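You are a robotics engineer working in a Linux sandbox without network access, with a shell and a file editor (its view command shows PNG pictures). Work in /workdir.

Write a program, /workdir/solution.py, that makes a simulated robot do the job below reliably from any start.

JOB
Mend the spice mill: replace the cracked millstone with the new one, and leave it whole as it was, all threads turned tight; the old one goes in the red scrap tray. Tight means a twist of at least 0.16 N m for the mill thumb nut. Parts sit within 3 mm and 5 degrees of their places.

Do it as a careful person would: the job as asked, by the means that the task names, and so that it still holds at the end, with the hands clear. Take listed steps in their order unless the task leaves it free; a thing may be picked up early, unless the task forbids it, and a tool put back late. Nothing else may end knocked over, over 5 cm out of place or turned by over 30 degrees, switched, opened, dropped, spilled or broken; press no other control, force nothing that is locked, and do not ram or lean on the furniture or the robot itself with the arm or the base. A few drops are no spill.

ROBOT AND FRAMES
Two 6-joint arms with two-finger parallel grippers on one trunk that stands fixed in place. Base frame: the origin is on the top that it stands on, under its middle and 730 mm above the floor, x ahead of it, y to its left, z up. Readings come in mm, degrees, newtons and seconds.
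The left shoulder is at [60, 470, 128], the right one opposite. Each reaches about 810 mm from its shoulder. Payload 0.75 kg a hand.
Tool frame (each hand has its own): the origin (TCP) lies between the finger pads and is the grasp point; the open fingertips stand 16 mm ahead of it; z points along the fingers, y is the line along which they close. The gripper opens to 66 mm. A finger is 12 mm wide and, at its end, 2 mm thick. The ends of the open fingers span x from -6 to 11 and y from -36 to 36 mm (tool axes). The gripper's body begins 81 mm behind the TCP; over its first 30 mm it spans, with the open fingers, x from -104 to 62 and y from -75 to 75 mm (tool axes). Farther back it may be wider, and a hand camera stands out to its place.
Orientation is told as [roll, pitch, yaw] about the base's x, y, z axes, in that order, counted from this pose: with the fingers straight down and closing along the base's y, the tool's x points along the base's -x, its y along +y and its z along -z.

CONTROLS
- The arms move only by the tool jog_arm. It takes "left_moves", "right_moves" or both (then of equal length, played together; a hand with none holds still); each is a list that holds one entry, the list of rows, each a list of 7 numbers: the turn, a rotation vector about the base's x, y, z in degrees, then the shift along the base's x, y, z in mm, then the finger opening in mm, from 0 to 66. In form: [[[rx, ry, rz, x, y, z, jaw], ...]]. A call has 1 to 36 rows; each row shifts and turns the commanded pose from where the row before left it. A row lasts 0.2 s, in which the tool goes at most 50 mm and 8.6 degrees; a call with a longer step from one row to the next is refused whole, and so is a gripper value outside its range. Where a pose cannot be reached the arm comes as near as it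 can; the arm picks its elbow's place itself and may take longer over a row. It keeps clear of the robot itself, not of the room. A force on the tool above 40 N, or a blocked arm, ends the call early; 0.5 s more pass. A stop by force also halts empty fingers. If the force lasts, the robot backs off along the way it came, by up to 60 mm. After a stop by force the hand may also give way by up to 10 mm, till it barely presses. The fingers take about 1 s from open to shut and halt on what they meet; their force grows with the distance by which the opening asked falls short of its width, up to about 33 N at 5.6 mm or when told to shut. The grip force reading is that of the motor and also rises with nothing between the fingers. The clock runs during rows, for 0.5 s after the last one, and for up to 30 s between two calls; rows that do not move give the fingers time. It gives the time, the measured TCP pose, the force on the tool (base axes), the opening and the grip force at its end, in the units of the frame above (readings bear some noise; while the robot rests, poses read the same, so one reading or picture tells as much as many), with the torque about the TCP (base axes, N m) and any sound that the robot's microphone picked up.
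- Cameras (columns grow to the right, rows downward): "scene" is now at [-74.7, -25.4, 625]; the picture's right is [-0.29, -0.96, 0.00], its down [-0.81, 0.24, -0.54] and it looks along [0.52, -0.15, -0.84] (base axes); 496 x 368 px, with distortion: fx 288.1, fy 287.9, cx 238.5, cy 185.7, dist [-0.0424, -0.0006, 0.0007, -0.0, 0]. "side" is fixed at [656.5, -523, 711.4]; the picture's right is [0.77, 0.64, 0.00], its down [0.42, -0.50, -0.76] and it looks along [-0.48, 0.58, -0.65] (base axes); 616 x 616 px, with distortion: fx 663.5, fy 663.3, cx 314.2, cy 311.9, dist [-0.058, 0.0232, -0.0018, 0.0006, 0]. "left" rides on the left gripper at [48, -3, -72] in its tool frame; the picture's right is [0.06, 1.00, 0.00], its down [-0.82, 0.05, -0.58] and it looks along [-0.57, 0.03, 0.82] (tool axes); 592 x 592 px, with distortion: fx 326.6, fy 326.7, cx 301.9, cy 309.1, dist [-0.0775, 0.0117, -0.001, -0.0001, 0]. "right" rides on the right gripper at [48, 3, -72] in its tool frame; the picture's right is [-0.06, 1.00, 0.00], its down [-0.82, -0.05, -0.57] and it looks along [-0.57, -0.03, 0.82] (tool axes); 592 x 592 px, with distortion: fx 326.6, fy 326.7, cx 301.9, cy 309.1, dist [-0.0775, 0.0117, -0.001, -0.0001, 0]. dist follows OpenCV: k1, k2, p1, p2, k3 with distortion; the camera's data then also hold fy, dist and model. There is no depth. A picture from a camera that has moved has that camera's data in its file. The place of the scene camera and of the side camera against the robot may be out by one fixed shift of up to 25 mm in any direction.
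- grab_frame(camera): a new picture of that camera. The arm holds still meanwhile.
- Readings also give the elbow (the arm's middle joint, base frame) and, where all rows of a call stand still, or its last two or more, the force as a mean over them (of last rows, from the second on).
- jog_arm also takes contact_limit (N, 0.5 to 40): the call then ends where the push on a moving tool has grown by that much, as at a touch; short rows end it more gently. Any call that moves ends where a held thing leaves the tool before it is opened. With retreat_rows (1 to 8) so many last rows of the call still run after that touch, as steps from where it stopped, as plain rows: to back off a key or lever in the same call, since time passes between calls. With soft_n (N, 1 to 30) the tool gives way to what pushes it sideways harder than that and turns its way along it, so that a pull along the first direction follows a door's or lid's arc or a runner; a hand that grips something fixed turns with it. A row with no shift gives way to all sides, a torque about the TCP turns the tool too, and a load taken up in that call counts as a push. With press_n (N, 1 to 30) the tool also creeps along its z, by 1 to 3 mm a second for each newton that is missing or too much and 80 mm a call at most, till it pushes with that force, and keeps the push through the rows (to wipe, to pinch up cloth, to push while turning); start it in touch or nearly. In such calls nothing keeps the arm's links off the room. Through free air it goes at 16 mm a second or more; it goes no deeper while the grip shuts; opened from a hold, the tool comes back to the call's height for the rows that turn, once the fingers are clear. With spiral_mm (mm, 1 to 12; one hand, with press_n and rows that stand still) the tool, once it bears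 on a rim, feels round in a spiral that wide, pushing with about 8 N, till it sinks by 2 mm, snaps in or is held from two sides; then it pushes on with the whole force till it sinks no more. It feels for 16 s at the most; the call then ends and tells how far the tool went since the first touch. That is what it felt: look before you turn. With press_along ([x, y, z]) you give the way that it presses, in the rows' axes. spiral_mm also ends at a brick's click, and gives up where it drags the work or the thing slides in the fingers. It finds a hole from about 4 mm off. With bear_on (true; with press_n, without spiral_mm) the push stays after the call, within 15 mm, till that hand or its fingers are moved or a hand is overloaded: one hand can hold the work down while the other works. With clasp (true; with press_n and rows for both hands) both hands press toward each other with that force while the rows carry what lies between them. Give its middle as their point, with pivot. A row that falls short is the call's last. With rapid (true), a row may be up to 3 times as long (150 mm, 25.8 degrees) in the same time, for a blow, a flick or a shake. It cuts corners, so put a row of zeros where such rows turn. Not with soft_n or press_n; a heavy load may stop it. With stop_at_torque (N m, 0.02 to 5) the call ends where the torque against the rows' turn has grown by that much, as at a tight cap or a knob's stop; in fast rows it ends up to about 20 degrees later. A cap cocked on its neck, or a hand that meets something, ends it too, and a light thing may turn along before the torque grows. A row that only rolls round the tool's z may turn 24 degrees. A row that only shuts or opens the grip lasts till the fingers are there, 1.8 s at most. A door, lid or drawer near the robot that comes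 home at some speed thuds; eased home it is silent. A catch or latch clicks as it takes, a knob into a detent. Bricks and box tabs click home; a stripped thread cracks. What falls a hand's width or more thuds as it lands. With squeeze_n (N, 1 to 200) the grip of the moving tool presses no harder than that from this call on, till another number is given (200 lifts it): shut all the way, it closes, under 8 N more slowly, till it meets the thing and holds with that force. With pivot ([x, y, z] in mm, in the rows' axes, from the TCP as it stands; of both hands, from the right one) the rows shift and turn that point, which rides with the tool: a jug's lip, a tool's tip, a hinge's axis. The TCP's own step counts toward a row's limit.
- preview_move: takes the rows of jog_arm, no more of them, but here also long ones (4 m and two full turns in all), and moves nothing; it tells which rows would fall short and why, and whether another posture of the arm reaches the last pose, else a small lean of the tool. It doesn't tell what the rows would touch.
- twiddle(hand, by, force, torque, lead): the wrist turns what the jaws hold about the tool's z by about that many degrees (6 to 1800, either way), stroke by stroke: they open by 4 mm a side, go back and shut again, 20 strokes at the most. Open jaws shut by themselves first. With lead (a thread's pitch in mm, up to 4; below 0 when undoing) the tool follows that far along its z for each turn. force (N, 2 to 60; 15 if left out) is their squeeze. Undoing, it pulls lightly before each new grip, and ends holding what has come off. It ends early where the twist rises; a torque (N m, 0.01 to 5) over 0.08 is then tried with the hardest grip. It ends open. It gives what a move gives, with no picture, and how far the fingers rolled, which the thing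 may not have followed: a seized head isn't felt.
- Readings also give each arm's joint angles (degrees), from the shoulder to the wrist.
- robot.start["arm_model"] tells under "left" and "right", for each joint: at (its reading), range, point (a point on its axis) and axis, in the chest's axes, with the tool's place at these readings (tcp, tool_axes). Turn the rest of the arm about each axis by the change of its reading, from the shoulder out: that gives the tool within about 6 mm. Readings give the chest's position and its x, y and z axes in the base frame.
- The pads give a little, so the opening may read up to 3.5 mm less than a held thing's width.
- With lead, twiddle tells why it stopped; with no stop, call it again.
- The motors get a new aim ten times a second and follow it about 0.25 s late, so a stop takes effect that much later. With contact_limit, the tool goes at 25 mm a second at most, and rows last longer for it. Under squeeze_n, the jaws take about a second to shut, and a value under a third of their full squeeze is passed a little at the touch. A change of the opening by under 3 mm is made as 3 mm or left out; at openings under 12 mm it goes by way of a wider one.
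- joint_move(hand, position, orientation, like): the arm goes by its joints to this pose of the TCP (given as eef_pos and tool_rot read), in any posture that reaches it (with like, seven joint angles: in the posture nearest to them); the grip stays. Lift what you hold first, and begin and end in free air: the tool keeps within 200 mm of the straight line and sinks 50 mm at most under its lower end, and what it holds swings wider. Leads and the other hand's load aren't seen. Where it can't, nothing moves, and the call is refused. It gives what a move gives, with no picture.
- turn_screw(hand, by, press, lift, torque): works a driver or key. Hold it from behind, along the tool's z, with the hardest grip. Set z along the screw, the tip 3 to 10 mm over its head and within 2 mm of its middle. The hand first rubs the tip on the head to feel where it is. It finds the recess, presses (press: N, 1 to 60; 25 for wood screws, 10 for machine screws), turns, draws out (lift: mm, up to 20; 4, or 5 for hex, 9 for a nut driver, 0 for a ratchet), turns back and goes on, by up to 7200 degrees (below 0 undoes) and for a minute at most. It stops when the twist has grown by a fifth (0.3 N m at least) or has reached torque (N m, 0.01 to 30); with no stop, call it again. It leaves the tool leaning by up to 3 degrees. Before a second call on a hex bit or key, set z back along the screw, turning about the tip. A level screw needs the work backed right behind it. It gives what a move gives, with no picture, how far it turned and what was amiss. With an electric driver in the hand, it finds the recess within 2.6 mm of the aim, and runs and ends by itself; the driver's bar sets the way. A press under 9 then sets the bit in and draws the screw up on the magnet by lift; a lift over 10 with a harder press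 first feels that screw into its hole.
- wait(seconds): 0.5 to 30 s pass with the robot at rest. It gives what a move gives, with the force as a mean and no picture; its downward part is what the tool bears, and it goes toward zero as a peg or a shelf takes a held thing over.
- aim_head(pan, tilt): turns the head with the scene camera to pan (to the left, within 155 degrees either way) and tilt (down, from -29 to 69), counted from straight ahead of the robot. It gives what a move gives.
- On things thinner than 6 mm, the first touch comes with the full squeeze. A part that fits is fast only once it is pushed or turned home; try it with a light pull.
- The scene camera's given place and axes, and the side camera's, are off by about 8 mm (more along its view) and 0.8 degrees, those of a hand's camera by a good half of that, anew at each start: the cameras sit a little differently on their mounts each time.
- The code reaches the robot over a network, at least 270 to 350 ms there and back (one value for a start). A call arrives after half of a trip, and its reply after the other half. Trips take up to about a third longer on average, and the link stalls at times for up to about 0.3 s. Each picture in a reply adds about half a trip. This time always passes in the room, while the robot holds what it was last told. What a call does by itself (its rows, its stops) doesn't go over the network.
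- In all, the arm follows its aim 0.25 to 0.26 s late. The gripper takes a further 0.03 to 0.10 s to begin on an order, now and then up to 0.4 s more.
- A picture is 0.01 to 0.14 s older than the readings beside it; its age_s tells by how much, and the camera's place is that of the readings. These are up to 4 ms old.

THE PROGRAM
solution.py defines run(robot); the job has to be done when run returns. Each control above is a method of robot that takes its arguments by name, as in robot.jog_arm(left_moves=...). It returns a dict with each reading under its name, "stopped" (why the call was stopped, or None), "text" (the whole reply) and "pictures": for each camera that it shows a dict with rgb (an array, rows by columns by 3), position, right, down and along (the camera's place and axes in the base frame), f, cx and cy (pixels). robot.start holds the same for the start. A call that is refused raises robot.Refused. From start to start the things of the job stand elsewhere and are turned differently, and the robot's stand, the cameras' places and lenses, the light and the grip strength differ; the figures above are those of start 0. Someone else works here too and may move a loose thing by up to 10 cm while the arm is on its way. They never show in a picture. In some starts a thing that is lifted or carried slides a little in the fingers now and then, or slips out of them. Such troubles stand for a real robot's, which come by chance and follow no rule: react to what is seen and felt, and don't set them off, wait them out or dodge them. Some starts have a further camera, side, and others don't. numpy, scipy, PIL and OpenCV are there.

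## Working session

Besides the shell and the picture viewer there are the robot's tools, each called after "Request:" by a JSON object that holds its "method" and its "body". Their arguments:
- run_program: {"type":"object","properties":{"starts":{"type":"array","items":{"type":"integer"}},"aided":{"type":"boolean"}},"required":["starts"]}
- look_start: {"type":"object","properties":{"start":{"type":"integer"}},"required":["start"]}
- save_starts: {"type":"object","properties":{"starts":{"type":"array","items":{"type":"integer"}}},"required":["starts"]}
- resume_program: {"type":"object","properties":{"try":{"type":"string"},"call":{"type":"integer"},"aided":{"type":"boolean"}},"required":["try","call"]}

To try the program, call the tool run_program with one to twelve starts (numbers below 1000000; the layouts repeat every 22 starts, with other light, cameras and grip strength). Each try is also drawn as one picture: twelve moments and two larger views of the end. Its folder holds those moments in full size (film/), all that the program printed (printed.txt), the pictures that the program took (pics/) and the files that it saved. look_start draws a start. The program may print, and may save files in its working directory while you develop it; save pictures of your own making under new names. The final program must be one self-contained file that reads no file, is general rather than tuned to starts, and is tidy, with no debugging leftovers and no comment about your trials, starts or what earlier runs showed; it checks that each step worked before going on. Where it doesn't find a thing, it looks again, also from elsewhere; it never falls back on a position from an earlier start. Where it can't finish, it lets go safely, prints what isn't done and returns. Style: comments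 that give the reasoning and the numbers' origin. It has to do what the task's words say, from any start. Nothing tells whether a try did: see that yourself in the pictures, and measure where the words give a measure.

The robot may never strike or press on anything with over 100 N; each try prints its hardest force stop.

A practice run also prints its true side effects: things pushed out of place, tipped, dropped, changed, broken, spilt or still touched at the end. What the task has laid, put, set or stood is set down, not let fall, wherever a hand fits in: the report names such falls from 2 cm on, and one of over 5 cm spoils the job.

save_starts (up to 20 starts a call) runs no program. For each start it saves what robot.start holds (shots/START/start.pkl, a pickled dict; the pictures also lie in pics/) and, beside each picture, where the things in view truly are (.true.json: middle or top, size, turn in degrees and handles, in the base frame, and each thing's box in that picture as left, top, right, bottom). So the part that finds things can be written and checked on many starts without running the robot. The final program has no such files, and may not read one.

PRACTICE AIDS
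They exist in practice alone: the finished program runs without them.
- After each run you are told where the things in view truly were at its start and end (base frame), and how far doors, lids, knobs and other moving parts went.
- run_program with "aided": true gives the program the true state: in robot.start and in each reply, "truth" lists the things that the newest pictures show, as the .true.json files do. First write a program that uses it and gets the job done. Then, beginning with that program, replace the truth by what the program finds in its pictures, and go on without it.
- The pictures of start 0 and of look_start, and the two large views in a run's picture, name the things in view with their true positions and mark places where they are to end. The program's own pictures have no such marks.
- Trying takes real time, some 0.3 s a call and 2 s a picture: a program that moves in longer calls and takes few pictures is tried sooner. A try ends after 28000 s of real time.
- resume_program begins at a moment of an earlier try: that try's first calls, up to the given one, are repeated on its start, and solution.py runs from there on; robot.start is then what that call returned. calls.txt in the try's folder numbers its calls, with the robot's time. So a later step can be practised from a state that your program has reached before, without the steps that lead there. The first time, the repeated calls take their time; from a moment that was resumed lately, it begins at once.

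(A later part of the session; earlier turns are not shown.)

```bash
cd /workdir && cat src/h_job.py
```

```text
# --------------------------------------------------------------------------
# The job.
# --------------------------------------------------------------------------

PITCH = 1.25           # of the spindle's thread
THREAD_START = 160.6   # the height of the nut's underside at which it comes free: six turns up
TIGHT = 0.25           # N m above the free twist: half as much again as asked, a little less than as found


class Job(Bench):

    # ---- Taking the mill apart ----

    def note_crank(self):
        """The way the crank points tells that of the six-sided keys under it as well."""
        self.use()
        for roll in (0, 65, -65):
            view = self.overlook(roll, 160)
            if self.see_mill(view, 3, [self.crank]) and self.see_on_mill(view, self.crank, range(0, 360, 10)):
                self.crank_yaw = yaw_of(self.crank.on_mill)
                for part in (self.old_stone, self.sleeve):
                    part.on_mill = upright(part.seat * UP, self.crank_yaw)
                return
        raise Trouble('the crank is not in view')

    def take(self, part, *places):
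        """Get a part into the hand from wherever it is, in a way that suits these places."""
        hand = self.hand
        if part.lost:
            self.locate(part)
        if hand.load is part:
            return
        if part not in self.fitted:
            self.find_on_table(part)
            self.pick_up(part, self.lean(part, part.at[:3, 3], *places))
            return
        dbg('TAKE OFF', part.name, self.lean(part, *places))
        if part is self.nut:
            self.undo_nut()
        else:
            self.grasp_on_mill(part, self.lean(part, *places))
        self.fitted.remove(part)
        hand.loosen(1.5)
        hand.rise(SPINDLE_TOP + 8 - (hand.at @ hand.grip)[2, 3], hand.grip[:3, 3])
        self.see_load()

    def set_aside(self, part):
        self.use()
        self.take(part)
        place = self.free_spot()
        if part is self.crank:
            place = place - 30 * heading(bearing(place - self.hand.arm.shoulder))   # its hub is at one end
        self.bring(raised(self.held_as(place), 16))
        self.set_down(place)

    def see_tray(self, view, within):
        guess = self.tray
        fit = view.find(TRAY, guess, (within, within, 5, 2, 2, 10), within, (0, -15, 15, -30, 30), tries=5)
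        dbg(' tray', fit.at[:3, 3], gap_between(guess, fit.at), fit.support, fit.count, tru('red scrap tray'))
        if fit.support > 0.6 and fit.count > 40:
            self.tray = flat(fit.at)
        return self.tray is not guess

    def scrap(self, part):
        self.use(self.tray[:3, 3])
        self.take(part, self.tray[:3, 3])
        hand, aim = self.hand, self.tray
        self.bring(raised(self.held_as(aim[:3, 3]), 55))
        if not self.see_tray(self.see_load(), 30):
            self.rest(hand)
            fit = self.survey(self.shift).find(TRAY, 'red', 15, 78, range(0, 180, 15))
            self.tray = flat(fit.at) if fit else self.tray
            raise Trouble('the tray is not under the hand')
        # The stone has 24 mm to spare each side across the tray.
        if length((self.tray - aim)[:2, 3]) > 12:
            aim = self.tray
            self.bring(raised(self.held_as(aim[:3, 3]), 45))
        self.see_tray(self.set_down(aim[:3, 3], TRAY_FLOOR), 20)
        dbg(' IN TRAY', (inverse(self.tray) @ part.at)[:3, 3], tilt_of(part.at))
        if (abs((inverse(self.tray) @ part.at)[:2, 3]) > (38, 28)).any() or tilt_of(part.at) > 8:
            raise Trouble(f'the {part.name} does not lie flat in the tray')

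    # ---- Putting it together ----

    def carrier(self, part):
        """The loose part into or onto which this one has to fit."""
        return {self.sleeve: self.new_stone, self.hopper: self.hood, self.crank: self.sleeve}.get(part)

    def seat_for(self, part):
        """The held part's pose over its seat, at the height zero."""
        mill, yaw, place, carrier = self.hand.mill, self.crank_yaw, np.zeros(3), self.carrier(part)
        if carrier and part.period:
            yaw += wrap(yaw_of(carrier.on_mill) - yaw, 60)
        if part in (self.hopper, self.crank):
            place = carry(carrier.on_mill, carrier.shape.height * UP) * [1, 1, 0]
        return self.held_as(carry(mill, place), yaw + yaw_of(mill), part.period, -ROLL * (part is self.nut))

    def wiggle(self, part, sizes):
        """Pressing lightly, feel about for the way in; True once the part sinks.  The arm
        is so soft that the part starts to slide only once the circle is some mm wide."""
        hand = self.hand
        mouth, start = hand.grip[:3, 3], (hand.at @ hand.grip)[2, 3]
        angles = np.arange(1, 17) * np.pi / 4
        for size in sizes:
            sway = np.sin(angles / 2) * (min(2 * size, 8) if part.period else 0)
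            radius = np.r_[0.5, np.ones(13), 0.5, 0] * size
            hand.shove(np.column_stack([radius * np.cos(angles), radius * np.sin(angles), np.zeros((16, 3)), sway]), mouth)
            dbg(' wiggle', size, gap_between(hand.goal, hand.at, mouth), fz(hand), (hand.at @ hand.grip)[2, 3] - start)
            if (hand.at @ hand.grip)[2, 3] < start - 0.9:
                return True
        return False

    def insert(self, part, at):
        """Lower the held part onto the mill; True if it has reached its seat."""
        hand = self.hand
        seat, guided = THREAD_START if part is self.nut else part.seat, part.tight[0] - 5
        for _ in range(8):
            if not self.lower(at, (*part.tight, seat), seat - 7, guided):
                raise Trouble(f'the {part.name} did not touch down')
            self.see_mill(self.see_load(), 2)
            now = inverse(hand.mill) @ hand.at @ hand.grip
            dbg(' held up at', now[:3, 3], np.degrees(now[:2, 2]), 'to seat', gap_between(self.seat_for(part), hand.at @ hand.grip), tru(part.name))
            if now[2, 3] < seat + (1.3 if part is self.nut else 3):
                part.on_mill = now
                return True
            if not self.wiggle(part, (1.5, 3) if now[2, 3] < guided else (1.5, 3, 4.5, 6)):
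                return False
            hand.goal, at = hand.at, flat(hand.at @ hand.grip)
        return False

    def put_on(self, part):
        dbg('PUT ON', part.name)
        hand = self.hand
        hover = max(SPINDLE_TOP + 5, part.tight[0] + 9)
        if part.shape in (STONE, HOOD):
            # These hide most of the mill, so it is first looked at from 85 mm round the waist.
            at = raised(self.seat_for(part), CLEAR + 8)
            swing = np.degrees(85 / length((at[:3, 3] - hand.arm.shoulder)[:2]))
            self.travel(nudged(at, np.r_[0, 0, 0, swing * UP], hand.arm.shoulder) @ inverse(hand.grip))
            view = self.see_load()
            if not any(self.see_mill(view, doubt) for doubt in (3, 15, 45)):
                raise Trouble('the mill is not in view')
        for attempt in range(8):
            aim = self.seat_for(part)
            self.bring(raised(aim, hover))
            view = self.see_load()
            if not any(self.see_mill(view, doubt) for doubt in (2, 15, 45)):
                raise Trouble('the mill is not in view')
            if part in (self.hopper, self.crank):
                self.see_on_mill(view, self.carrier(part))
            at = self.seat_for(part)
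            if length((at - aim)[:2, 3]) > 5:
                continue
            # From the third try on, the aim goes round the measured place.
            if self.insert(part, pose(0.22 * (attempt > 1) * attempt * heading(137 * attempt)) @ at):
                return
            hand.rise(hover + 3 - (hand.at @ hand.grip)[2, 3], hand.grip[:3, 3])
        raise Trouble(f'the {part.name} does not go on')

    def seated(self, part):
        """Whether the part was last seen in its place.  The loose crank droops by 6 degrees."""
        off = part.on_mill[:3, 3] - part.seat * UP
        if part in self.fitted: dbg(' SEATED?', part.name, off, tilt_of(part.on_mill), wrap(yaw_of(part.on_mill) - self.crank_yaw, part.period or 1))
        return (part in self.fitted and abs(off[2]) < 2.5 and length(off[:2]) < 3.5
                and tilt_of(part.on_mill) < (9 if part is self.crank else 4))

    def refit(self, part):
        self.use(*[part.at[:3, 3]] * (part is self.new_stone))
        hand = self.hand
        if part.lost:
            self.locate(part)
        if self.seated(part):
            return
        self.take(part)
        self.put_on(part)
        self.ease_off()
        for _ in range(2 if part.period else 0):
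            # Back to the way it pointed at first; the nut will drag it 2 degrees clockwise.
            lacking = wrap(self.crank_yaw + 1.5 - yaw_of(inverse(hand.mill) @ hand.at @ hand.grip), part.period)
            if abs(lacking) > 1.2:
                hand.shove([[0, 0, 0, 0, 0, lacking]], hand.grip[:3, 3])
        part.on_mill = upright(part.seat * UP, yaw_of(inverse(hand.mill) @ hand.at @ hand.grip))
        self.fitted.append(part)
        self.let_go()
        hand.loosen(1.5)
        self.overlook()
        self.check_on_mill(part)
        if not self.seated(part):
            raise Trouble(f'the {part.name} does not sit in its place')

    # ---- The nut ----

    def regrip(self, roll, squeeze, height):
        """Open, wind the last joint to 'roll', come back onto the axis, and close again."""
        hand, nut = self.hand, self.nut
        self.open()
        hand.roll(roll - hand.aim[5])
        nut.on_mill = pose(height * UP)
        self.check_on_mill(nut)
        goal = hand.goal = hand.arm.stance(carry(hand.mill, (height + nut.hold) * UP), self.pad(nut), 0, roll)
        dbg(' regrip', gap_between(goal, hand.at, PAD), nut.on_mill[:3, 3], height)
        for _ in range(3):
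            if length(gap_between(hand.at, goal, PAD)[:3] * [1, 1, 0.5]) > 1.1:
                hand.step(goal, PAD, reverse=True)
                dbg('  centre', gap_between(goal, hand.at, PAD))
        self.close(nut, hand.mill @ nut.on_mill, squeeze)

    def undo_nut(self):
        """Ends with the nut free in the hand.  The last stroke spans the thread's end,
        so that the fingers never open round a nut that merely lies on the spindle."""
        hand, nut = self.hand, self.nut
        self.grasp_on_mill(nut, 0, 150)
        height = nut.on_mill[2, 3] if nut.on_mill[2, 3] > nut.seat + 1.5 else nut.seat
        hand.roll(-40, pace=4)   # it is tight over the first 30 degrees
        dbg(' break', hand.twist, hand.width, fz(hand), tru(nut.name))
        hand.roll(-250)
        height += PITCH * 290 / 360
        for _ in range(14):
            if height > THREAD_START + 0.2:
                before, free = hand.at[2, 3], hand.force[2]
                hand.rise(6, PAD)
                dbg(' pull', hand.at[2, 3] - before, hand.force[2] - free, fz(hand))
                if hand.force[2] > -9:
                    return
                hand.shove([[0, 0, -6, 0, 0, 0]])
            sweep = ROLL if height > THREAD_START - 1 else 145
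            # A light grip lets the nut climb, and does not drag the mill about.
            self.regrip(sweep, 15, min(height, THREAD_START))
            if nut.on_mill[2, 3] < height - 2:
                height = nut.on_mill[2, 3]
            hand.roll(-2 * sweep)
            height += PITCH * 2 * sweep / 360
            dbg(' stroke', hand.twist, fz(hand), tru(nut.name))
        raise Trouble('the nut does not come off')

    def start_nut(self):
        """Ends with the nut in the hand and on the thread; gives its height."""
        hand, nut = self.hand, self.nut
        if nut.lost:
            self.locate(nut)
        if nut in self.fitted and nut.on_mill[2, 3] < THREAD_START - 1:
            self.grasp_on_mill(nut, 0, -150)
            return nut.on_mill[2, 3] - 0.7
        self.take(nut)
        self.put_on(nut)
        self.fitted.append(nut)
        hand.roll(ROLL - hand.aim[5], pace=12)
        dbg(' started', hand.twist, fz(hand), (hand.at @ hand.grip)[2, 3], tru(nut.name))
        height = THREAD_START - PITCH * 2 * ROLL / 360
        self.regrip(-150, 15, height)
        return height

    def do_up_nut(self):
        self.use()
        hand, nut = self.hand, self.nut
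        height = self.start_nut()
        # Whole strokes down to a turn above the seat.  The count of turns is the
        # finer measure; the pictures tell whether the nut has followed them.
        for stroke in range(12):
            left = (height - nut.seat) / PITCH * 360 - 360
            if left < 60:
                break
            hand.shove([[0, 0, -1, 0, 0, 0]])
            hand.roll(min(300, left))
            height -= PITCH * min(300, left) / 360
            dbg(' stroke', stroke, hand.twist, fz(hand), (hand.at @ hand.grip)[2, 3], tru(nut.name))
            self.regrip(-150, 15, height)
            height = max(height, nut.on_mill[2, 3] - 1.2)
        else:
            raise Trouble('the nut does not take the thread')
        hand.set_jaw(0, squeeze_n=200)
        self.tighten()
        hand.roll(-2)
        self.let_go()
        self.overlook()
        self.check_on_mill(nut)
        dbg(' NUT', nut.on_mill[:3, 3], tilt_of(nut.on_mill))
        if nut.on_mill[2, 3] > nut.seat + 2.5:
            raise Trouble('the nut is tight but not down')

    def tighten(self):
        """Turn on in small steps until the twist has grown by enough.  It grows by
        0.01 N m a degree, so a step of 18 degrees cannot overdo it."""
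        hand, twists, strained = self.hand, [], 0
        for _ in range(90):
            # The roll joint's own friction reads as up to 0.07 N m.
            free = np.clip(np.median(twists[:5]), -0.03, 0.09) if twists else 0.0
            load = twists[-1] - free if twists else 0.0
            strained += load > 0.8 * TIGHT
            if load > TIGHT or strained > 6:
                return
            if hand.aim[5] > ROLL - 18:
                self.regrip(-150, 200, self.nut.seat)
            hand.roll(18 if load < 0.05 else 3, pace=6)
            twists.append(-hand.twist)
            dbg(' tighten', hand.joints[5], hand.aim[5] - hand.joints[5], hand.twist, hand.width, fz(hand), tru(self.nut.name))
        raise Trouble('the nut does not come tight')

    # ---- From start to end ----

    def still_holds(self):
        """Whether the part is still in the fingers; the spindle between them reads under 11 mm."""
        try:
            return self.hand.width > 11 and bool(self.see_load())
        except Trouble:
            return False

    def get_clear(self):
        """After trouble: note a part that has slipped out, and bring the hand into free air."""
        hand = self.hand
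        if not hand:
            return
        part = hand.load
        if part and part not in self.fitted and not self.still_holds():
            self.lose(part, hand.at @ hand.grip)
        if part and (part.lost or part in self.fitted):
            hand.load = None
        if hand.hang < hand.sag(hand.at) - 5:
            hand.shove([[0, 0, hand.sag(hand.at) - hand.hang - 2, 0, 0, 0]])
        if hand.load:
            at = hand.at @ hand.grip
            on_spindle = length((at - hand.mill)[:2, 3]) < 20
            hand.rise(max(15, (SPINDLE_TOP + 8 - at[2, 3]) * on_spindle), hand.grip[:3, 3])
        else:
            hand.set_jaw(OPEN)
            hand.rise(20, PAD)

    def persist(self, step, *arguments):
        """Do a step; after trouble get clear, and try again from how things then stand."""
        for attempt in range(6):
            try:
                if attempt:
                    self.get_clear()
                return step(*arguments)
            except Trouble as trouble:
                print(f'Trouble: {trouble}')
                dbg('TROUBLE', trouble)
                last = trouble
        raise last

    def run(self):
        for hand in self.hands:
            hand.reset_aim()
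        self.persist(self.find_things)
        self.persist(self.note_crank)
        for part in (self.nut, self.crank, self.hopper, self.hood, self.sleeve):
            self.persist(self.set_aside, part)
        self.persist(self.scrap, self.old_stone)
        for part in (self.new_stone, self.sleeve, self.hood, self.hopper, self.crank):
            self.persist(self.refit, part)
        self.persist(self.do_up_nut)
        self.check_on_mill(self.crank); self.seated(self.crank)
        self.rest(self.hand)
```

```bash
cd /workdir && cat src/a_geom.py src/c_parts.py src/e_hand.py
```

```text
import itertools

import cv2
import numpy as np
from scipy.optimize import lsq_linear
from scipy.spatial.transform import Rotation

# --------------------------------------------------------------------------
# Geometry.  Millimetres and degrees throughout; a pose is a 4 x 4 matrix.
# --------------------------------------------------------------------------

UP = np.array([0.0, 0.0, 1.0])
FINGERS_DOWN = np.diag([-1.0, 1.0, -1.0])   # the tool at roll = pitch = yaw = 0


class Trouble(Exception):
    """A step did not work out."""


def turn(vector):
    """Rotation matrix of a rotation vector."""
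    return cv2.Rodrigues(np.radians(np.asarray(vector, float)))[0]


def turn_vector(matrix):
    return Rotation.from_matrix(matrix[:3, :3]).as_rotvec(degrees=True)


def pose(place=(0, 0, 0), rotation=None):
    matrix = np.eye(4)
    matrix[:3, 3] = place
    if rotation is not None:
        matrix[:3, :3] = rotation
    return matrix


def upright(place, yaw=0.0):
    return pose(place, turn([0, 0, yaw]))


def raised(matrix, height):
    """The pose moved up along the base's z."""
    return pose(height * UP) @ matrix


def flat(matrix):
    """The pose stood upright on the table."""
    return upright(matrix[:3, 3] * [1, 1, 0], yaw_of(matrix))


def inverse(matrix):
    back = matrix[:3, :3].T
    return pose(-back @ matrix[:3, 3], back)


def carry(matrix, points):
    return np.asarray(points, float) @ matrix[:3, :3].T + matrix[:3, 3]


def nudged(matrix, change, pivot):
    """The pose turned by change[3:] about a pivot, then shifted by change[:3]."""
    rotation = turn(change[3:])
    return pose(pivot - rotation @ pivot + change[:3], rotation) @ matrix


def squared(matrix):
    """The nearest true rotation to a matrix of rounded numbers."""
    left, _, right = np.linalg.svd(matrix)
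    return left @ right


def bearing(vector):
    return np.degrees(np.arctan2(vector[1], vector[0]))


def heading(angle):
    return np.array([np.cos(np.radians(angle)), np.sin(np.radians(angle)), 0.0])


def yaw_of(matrix):
    return bearing(matrix[:3, 0])


def tilt_of(matrix):
    return np.degrees(np.arccos(np.clip(matrix[2, 2], -1, 1)))


def wrap(angle, period=360.0):
    return (angle + period / 2) % period - period / 2


def length(vectors):
    return np.linalg.norm(vectors, axis=-1)


# --------------------------------------------------------------------------
# The parts.  Sizes come from fitting these models to hand camera pictures
# taken from all round.  Each origin is the middle of the part's underside.
# --------------------------------------------------------------------------

def hexagon(z0, z1, across_flats=15.1):
    return Prism(polygon(6, across_flats), z0, z1, (z0, z1), spacing=1.5)


# A square plinth with the fixed bed stone and the spindle.
BASE = Shape([Prism(polygon(4, 132), 0, 30.2, (0, 30.2), trim=10, spacing=6),
              Prism(polygon(4, 126.3), 30, 33.6, (33.6,), trim=10, spacing=6),
              Lathe([(0, 33, ''), (45.2, 33.6, 'rw'), (45.2, 49.6, 'r'), (43.2, 52, 'r'), (3.95, 52, 'w'),
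                     (3.95, 150, 'w'), (3.95, 162, ''), (3, 162.9, 'r'), (0, 162.9, '')])], 163)
STONE = Shape([Lathe([(4.4, 0, ''), (42, 0, 'rw'), (42, 18.1, 'r'), (40, 20.4, 'r'), (13, 20.4, 'rw'),
                      (13, 33, 'r'), (4.4, 33, '')]),
               hexagon(33, 41.1),
               Marks([ring(4.4, 41.1)] + [ring(3.1, 20.4, 17.1 * heading(60 * k)) for k in range(6)])], 41)
SLEEVE = Shape([Lathe([(4.5, 0, ''), (12.4, 0, 'rw'), (12.4, 8.8, 'r'), (10.05, 9.5, 'w'), (10.05, 54.4, 'r'),
                       (4.5, 54.4, '')]),
                hexagon(54.4, 65.7), Marks([ring(4.5, 65.7)])], 66)
HOOD = Shape([Lathe([(46.2, 0, 'r'), (49.8, 0, ''), (49.8, 2.1, 'r'), (47.9, 2.2, 'w'), (47.9, 41.3, 'r'),
                     (46.2, 44.9, 'rw'), (23, 54.5, 'rw'), (23, 67.5, 'r'), (20.9, 67.5, 'r'), (20.9, 53, 'r'),
                     (40, 36, '')])], 68)
HOPPER = Shape([Lathe([(16.3, 0, 'r'), (19, 0, 'rw'), (19, 10, ''), (23.1, 10, 'w'), (28.7, 17.8, 'rw'),
                       (28.7, 36.2, 'r'), (26.6, 36.2, 'r'), (26.6, 20.5, 'r'), (16.3, 11.4, 'r')])], 36)
# The crank's arm runs along its x, from the hub with the six-sided hole to the knob.
CRANK = Shape([Lathe([(9.3, 0, ''), (13.05, 0, 'rw'), (13.05, 12, 'r'), (9.3, 12, '')]),
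               Marks(Prism(polygon(6, 15.6), 12, 12, (12,), trim=0.3, spacing=1.5).lines),
               Prism([(10, -6.9), (76, -6.9), (76, 6.9), (10, 6.9)], 0, 4, ()),
               Marks([line((14, y, 4), (58, y, 4)) for y in (-6.9, 6.9)]),
               Lathe([(0, 4, ''), (6, 9, ''), (10, 17, 'w'), (10, 31.5, 'rw'), (5, 37, 'r'), (0, 37, '')], (66, 0))],
              12)
NUT = Shape([Lathe([(4.25, 0, ''), (10.8, 0, 'rw'), (10.8, 4.5, ''), (14.9, 4.5, 'rw'), (14.9, 13.5, ''),
                    (14.2, 14.8, 'r'), (4.25, 14.8, 'r')])], 15)
TRAY = Shape([Prism(polygon(4, 2) * [76, 66], 0, 12, (0,), trim=16, spacing=5),
              Prism(polygon(4, 2) * [79, 69], 12, 30, (30,), trim=16, spacing=5)], 30)

SPINDLE_TOP = 163.0
TRAY_FLOOR = 4.0


class Part:
    """A loose part, how it is handled, and what is known about it.

    seat    height of its underside on the mill
    hold    height on the part at which the pads take it
    width   its width there
    squeeze the grip in N: all there is for metal and stone, less for the thin hopper
    tight   heights of its underside at which it has to pass a close fit
    period  the turn after which it fits again (None for round parts)"""

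    def __init__(self, name, shape, seat, hold, width, squeeze, tight, period=None):
        self.name, self.shape, self.seat, self.hold = name, shape, seat, hold
        self.width, self.squeeze, self.tight, self.period = width, squeeze, tight, period
        self.at = np.eye(4)             # where it was last seen off the mill
        self.on_mill = pose(seat * UP)  # its pose in the mill's frame
        self.lost = False               # whether it has slipped from the fingers unseen


# --------------------------------------------------------------------------
# Arms.  The joints truly stand some degrees off their readings, so each hand
# learns these offsets, and its camera's seat, from its own pictures.
# --------------------------------------------------------------------------

OPEN = 66.0


def gap_between(start, end, point=(0, 0, 0)):
    """Shift of a point that rides with the pose, and the turn, from start to end."""
    return np.r_[carry(end, point) - carry(start, point), turn_vector(end[:3, :3] @ start[:3, :3].T)]


def eased(rows):
    """Shares of a move that starts and ends softly and at its fastest would take so many rows."""
    count = int(1.6 * rows) + 1
    return (1 - np.cos(np.pi * np.arange(1, count + 1) / count)) / 2


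class Arm:
    """One arm's kinematics, from the robot's own model."""

    MOVING = [0, 1, 3, 4, 5, 6]   # waist, shoulder, elbow, forearm, wrist, roll

    def __init__(self, start, side):
        model = start['arm_model'][side]
        chest = pose(start['chest position'], squared(np.transpose(start['chest axes'])))
        zero, points, axes = (np.array(model[key], float)[self.MOVING] for key in ('at', 'point', 'axis'))
        # The left arm is the right one's mirror image; here both count their turns alike.
        self.sense = np.where([1, 0, 0, 1, 0, 1], np.sign(axes[0, 2]), 1)
        self.zero = zero * self.sense
        self.points = carry(chest, points)
        self.axes = axes @ chest[:3, :3].T * (self.sense / length(axes))[:, None]
        self.tool = chest @ pose(model['tcp'], squared(np.transpose(model['tool_axes'])))
        self.shoulder = self.points[1]

    def forward(self, joints, point=(0, 0, 0)):
        """The tool's pose, and how a point of the tool moves with each joint."""
        at, points, axes = np.eye(4), [], []
        for place, axis, angle in zip(self.points, self.axes, joints - self.zero):
            points.append(carry(at, place))
            axes.append(at[:3, :3] @ axis)
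            rotation = turn(axis * angle)
            at = at @ pose(place - rotation @ place, rotation)
        at = at @ self.tool
        return at, np.vstack([np.radians(np.cross(axes, carry(at, point) - points)).T, np.transpose(axes)])

    def solve(self, goal, joints):
        for _ in range(25):
            at, slopes = self.forward(joints)
            step = np.linalg.solve(slopes.T @ slopes + 1e-4 * np.eye(6), slopes.T @ gap_between(at, goal))
            joints = joints + step / max(1.0, abs(step).max() / 25)
            if abs(step).max() < 1e-3:
                break
        return joints

    def posture(self, goal):
        """The elbow-up posture for a pose with the fingers more or less down."""
        waist = bearing(carry(goal, [0, 0, -200]) - self.shoulder)   # the wrist is 200 mm behind the TCP
        joints = self.solve(goal, np.array([waist, 15, 70, 0, 95, wrap(waist - bearing(-goal[:3, 0]))]))
        return np.r_[joints[:5], wrap(joints[5])]

    def stretch(self, goal):
        """From the shoulder to the wrist; the arm is straight at 605 mm."""
        return length(carry(goal, [0, 0, -200]) - self.shoulder)

    def stance(self, place, point, lean=0.0, roll=0.0):
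        """The pose that brings a point of the tool to a place, with the fingers
        down but leaning away from the shoulder, and the last joint at 'roll'."""
        outwards = bearing(place - self.shoulder)
        rotation = turn(-lean * heading(outwards + 90)) @ turn((outwards - roll) * UP) @ FINGERS_DOWN
        return pose(place - rotation @ point, rotation)

    def lean_for(self, places, point):
        """The least lean that keeps the elbow bent at all these places."""
        return next((lean for lean in range(0, 45, 5)
                     if all(self.stretch(self.stance(place, point, lean)) < 575 for place in places)), 45)


class Hand:
    """An arm with its gripper and camera.  Poses are true ones, as far as known.

    A Kalman filter holds six joint offsets, the camera's shift and turn on its
    mount, and the mill's x, y and yaw, the one landmark that every look shares."""

    # Twice the spread that the task states: degrees for the joints, then mm and degrees.
    DOUBT = np.array([1.0, 1.2, 1.2, 2.5, 3.0, 2.5, 6, 6, 6, 0.5, 0.5, 0.5, 40, 40, 20])
    # A joint that reverses stands still for about 1.4 times this much of its command.
    SLACK = np.array([0.2, 0.9, 0.6, 0, 0.5, 0])

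    def __init__(self, robot, side):
        self.robot, self.side, self.arm = robot, side, Arm(robot.start, side)
        self.state, self.spread = np.zeros(15), np.diag(self.DOUBT ** 2)
        self.joints = self.arm.zero
        self.note(robot.start)
        self.aim = self.seen_from = self.joints
        self.mount = inverse(self.arm.forward(self.joints)[0]) @ View(robot.start['pictures'][side]).at
        self.goal = self.at            # where the last move was to end
        self.jaw = OPEN                # the opening asked for
        self.load = None               # the part that is held
        self.grip = None               # its pose in the tool frame
        self.held_width = None         # the opening with which it is held
        self.trained = False           # whether the offsets have been learnt
        self.scene_shift = np.zeros(3) # from the scene camera's places to this hand's
        self.course = np.zeros(6)      # the way each joint last ran

    def note(self, reply):
        self.reply = reply
        rotation = Rotation.from_euler('xyz', reply[self.side + '_tool_rot'], degrees=True).as_matrix()
        self.joints = self.arm.solve(pose(reply[self.side + '_eef_pos'], rotation @ FINGERS_DOWN),
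                                     np.array(reply[self.side + '_joint angles'])[Arm.MOVING] * self.arm.sense)
        self.width = reply[self.side + '_width']
        self.force = np.array(reply[self.side + '_wrist_force'])
        self.twist = float(np.dot(reply[self.side + '_wrist_torque'], (rotation @ FINGERS_DOWN)[:, 2]))
        return reply

    def tool_for(self, state):
        return self.arm.forward(self.joints + state[:6])[0]

    def camera_for(self, state):
        return self.tool_for(state) @ nudged(self.mount, state[6:12], self.mount[:3, 3])

    @staticmethod
    def mill_for(state):
        return upright([*state[12:14], 0], state[14])

    @property
    def at(self):
        return self.tool_for(self.state)

    @property
    def mill(self):
        return self.mill_for(self.state)

    def expect_mill(self, at):
        """Forget where the mill stood and start again from this guess."""
        self.state[12:] = *at[:2, 3], yaw_of(at)
        self.spread[12:, :] = self.spread[:, 12:] = 0
        self.spread[12:, 12:] = np.diag(self.DOUBT[12:] ** 2)

    def loosen(self, by):
        """The mill may have been nudged by about this many mm and half as many degrees."""
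        self.spread[12:, 12:] += np.diag(np.square([by, by, by / 2]))

    def look(self):
        view = View(self.robot.grab_frame(camera=self.side)['pictures'][self.side])
        # The joints creep on a little after a move; the picture's pose is the newer reading.
        self.joints = self.arm.solve(view.at @ inverse(self.mount), self.joints)
        view.at = self.camera_for(self.state)
        view.blinds = [(Fingers(self.width + (2 if self.load else 0)), self.at)]
        return view

    def learn(self, view, shape, fit, expected, floor):
        """Update the filter with a fit whose pose should be expected(state).
        'floor' is the error of the fit that its spread does not show."""
        # The offsets change with posture: about 0.1 degree for each 10 of travel.
        travel = min(length((self.joints - self.seen_from)[:5]), 30)
        self.spread[:6, :6] += np.eye(6) * (0.02 + 0.006 * travel) ** 2
        self.seen_from = self.joints
        seen, middle = inverse(view.at) @ fit.at, shape.height / 2 * UP

        def misfit(state):
            return gap_between(self.camera_for(state) @ seen, expected(state), middle)

        state = self.state
        for _ in range(3):
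            miss = misfit(state)
            slopes = np.column_stack([(misfit(state + 0.01 * step) - miss) / 0.01 for step in np.eye(15)])
            gain = self.spread @ slopes.T @ np.linalg.inv(
                slopes @ self.spread @ slopes.T + fit.spread + np.diag(np.square(floor)))
            state = self.state - gain @ (miss + slopes @ (self.state - state))
        self.state, self.spread = state, (np.eye(15) - gain @ slopes) @ self.spread
        camera = self.camera_for(state)
        view.blinds = [(blind, camera @ inverse(view.at) @ at) for blind, at in view.blinds]
        view.at, fit.at = camera, camera @ seen

    def reset_aim(self):
        """Rows only tell steps; a move by joints gives the command a known value."""
        self.aim = self.joints
        self.note(self.robot.joint_move(hand=self.side, position=self.reply[self.side + '_eef_pos'],
                                        orientation=self.reply[self.side + '_tool_rot'],
                                        like=self.reply[self.side + '_joint angles']))

    def play(self, aims, **options):
        """Command these postures, one a row, with the present opening."""
        poses = [self.arm.forward(self.aim)[0]]
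        for aim in aims:
            step = aim - self.aim
            self.course = np.where(abs(step) > 0.03, np.sign(step), self.course)
            # A row may go 50 mm and 8.6 degrees, or 24 degrees if it only rolls.
            gap = gap_between(poses[-1], self.arm.forward(aim)[0])
            count = int(max(length(gap[:3]) / 47, length(gap[3:]) / (8.2 if step[:5].any() else 23))) + 1
            poses += [self.arm.forward(self.aim + step * (k + 1) / count)[0] for k in range(count)]
            self.aim = aim
        rows = [[*np.roll(gap_between(a, b), 3).tolist(), float(self.jaw)] for a, b in zip(poses, poses[1:])]
        for first in range(0, len(rows), 36):
            self.note(self.robot.jog_arm(**{self.side + '_moves': [rows[first:first + 36]]}, **options))
            if self.reply['stopped']:
                self.aim = self.joints   # a stop sets the command to the measured pose
                raise Trouble(self.reply['stopped'])
            if self.load and self.width < self.held_width - 2.5:
                raise Trouble(f'the {self.load.name} has slipped')

    def sag(self, at):
        """The hand hangs 11 mm below its command at a reach of 470 mm, and that
        grows with the square of the reach."""
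        return length((at[:3, 3] - self.arm.shoulder)[:2]) ** 2 / 20000

    def go(self, goal, pace=35.0, **options):
        """A straight move, eased at both ends, of at most 'pace' mm a row."""
        self.goal, goal = goal, raised(goal, self.sag(goal))
        first, last = self.aim + self.state[:6], self.arm.posture(goal)
        start = self.arm.forward(first)[0]
        sweep = max(length(gap_between(start, goal)[3:]), abs(last[5] - last[0] - first[5] + first[0]))
        aims = []
        for share in eased(max(length(goal[:3, 3] - start[:3, 3]) / pace, sweep / 7.5)):
            # The turn is blended by joints, so that the roll never passes its stop.
            joints = first + share * (last - first)
            place = start[:3, 3] + share * (goal[:3, 3] - start[:3, 3])
            aims.append(self.arm.solve(pose(place, self.arm.forward(joints)[0][:3, :3]), joints) - self.state[:6])
        self.play(aims, **options)

    def roll(self, angle, pace=22.0, **options):
        """Turn the last joint alone; above zero is clockwise as seen from above."""
        self.play([self.aim + [0, 0, 0, 0, 0, share * angle] for share in eased(abs(angle) / pace)], **options)

    def step(self, goal, point=(0, 0, 0), gain=0.5, reverse=False):
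        """One fine step, which also makes up a share of the last one's error.  The
        joints stick and slip by about 0.6 mm, so a gain near 1 would set them swinging.
        Turning a heavy joint back upsets the hand by a millimetre or two, so it keeps
        on the way it last ran unless the move itself leads back or it is far off."""
        at, slopes = self.arm.forward(self.joints + self.state[:6], point)
        onward = gap_between(self.goal, goal, point)
        lacking, leading = (np.linalg.solve(slopes, gap) * self.course for gap in (gap_between(at, goal, point), onward))
        turning = lacking < -self.SLACK * np.where(reverse | (leading < -0.02), 0.4, 1.2)
        bound = np.where(turning, -self.course, self.course) * self.SLACK
        wanted = onward + gain * gap_between(at, self.goal, point)
        weights = 1 / np.array([0.25, 0.25, 0.5, 0.3, 0.3, 0.3])
        change = lsq_linear(slopes * weights[:, None], wanted * weights,
                            (np.where(bound > 0, 0, -8), np.where(bound < 0, 0, 8))).x
        rows, self.goal = int(length(slopes[:3] @ change) / 4) + 1, goal
        self.play([self.aim + bound * turning + change * (row + 1) / rows for row in range(rows)])

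    def descend(self, goal, point, along=UP):
        """Bring the open fingers down in fine steps.  They may touch just short of the goal."""
        height, free = gap_between(goal, self.goal, point)[:3] @ along, min(self.force[2], 3)
        for left in (*np.linspace(height, 5, int(max(height - 1, 5) / 5.5) + 1)[1:], 2.5, 0):
            self.step(pose(left * along) @ goal, point)
            behind = gap_between(self.goal, self.at, point)[2]
            if behind > 7 or (behind > 0.3 and self.force[2] > free + 8):
                self.shove([[0, 0, 1.5 + behind, 0, 0, 0]])
                if left + behind > 5:
                    raise Trouble('the fingers have met something')
                return

    def rise(self, height, point=(0, 0, 0)):
        """Straight up: short steps while the joints reverse, then longer ones.  Their
        slack lets the hand lag by 8 mm; the heaviest part pulls with 8 N, the mill with 15."""
        start, risen = self.at, 0.0
        self.goal = start
        for stride in (3, 3, 4, 5, 7, *[11] * int(height / 10)):
            if risen < height:
                risen = min(height, risen + stride)
                self.step(raised(start, risen), point, reverse=True)
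                dbg(' rise', risen, gap_between(self.goal, self.at, point), fz(self))
                if self.goal[2, 3] - self.at[2, 3] > (5 if self.force[2] < -13 else 18):
                    raise Trouble('the hand is held back')

    def shove(self, changes, point=(0, 0, 0)):
        """Move the command alone, by each of these changes from where it is now."""
        command, aims = self.arm.forward(self.aim + self.state[:6])[0], [self.aim + self.state[:6]]
        for change in np.array(changes, float):
            aims.append(self.arm.solve(nudged(command, change, carry(command, point)), aims[-1]))
        self.play(np.array(aims[1:]) - self.state[:6])

    @property
    def hang(self):
        """How far the hand is below its command."""
        return self.arm.forward(self.aim)[0][2, 3] - self.arm.forward(self.joints)[0][2, 3]

    def aside(self, goal, share):
        """The pose drawn back towards the shoulder and round the waist."""
        outwards = bearing(goal[:3, 3] - self.arm.shoulder)
        return pose(share * (0.8 * heading(outwards + 90) - heading(outwards))) @ goal

    def set_jaw(self, opening, **options):
        self.jaw = float(np.clip(opening, 0, OPEN))
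        self.play([self.aim], **options)
```

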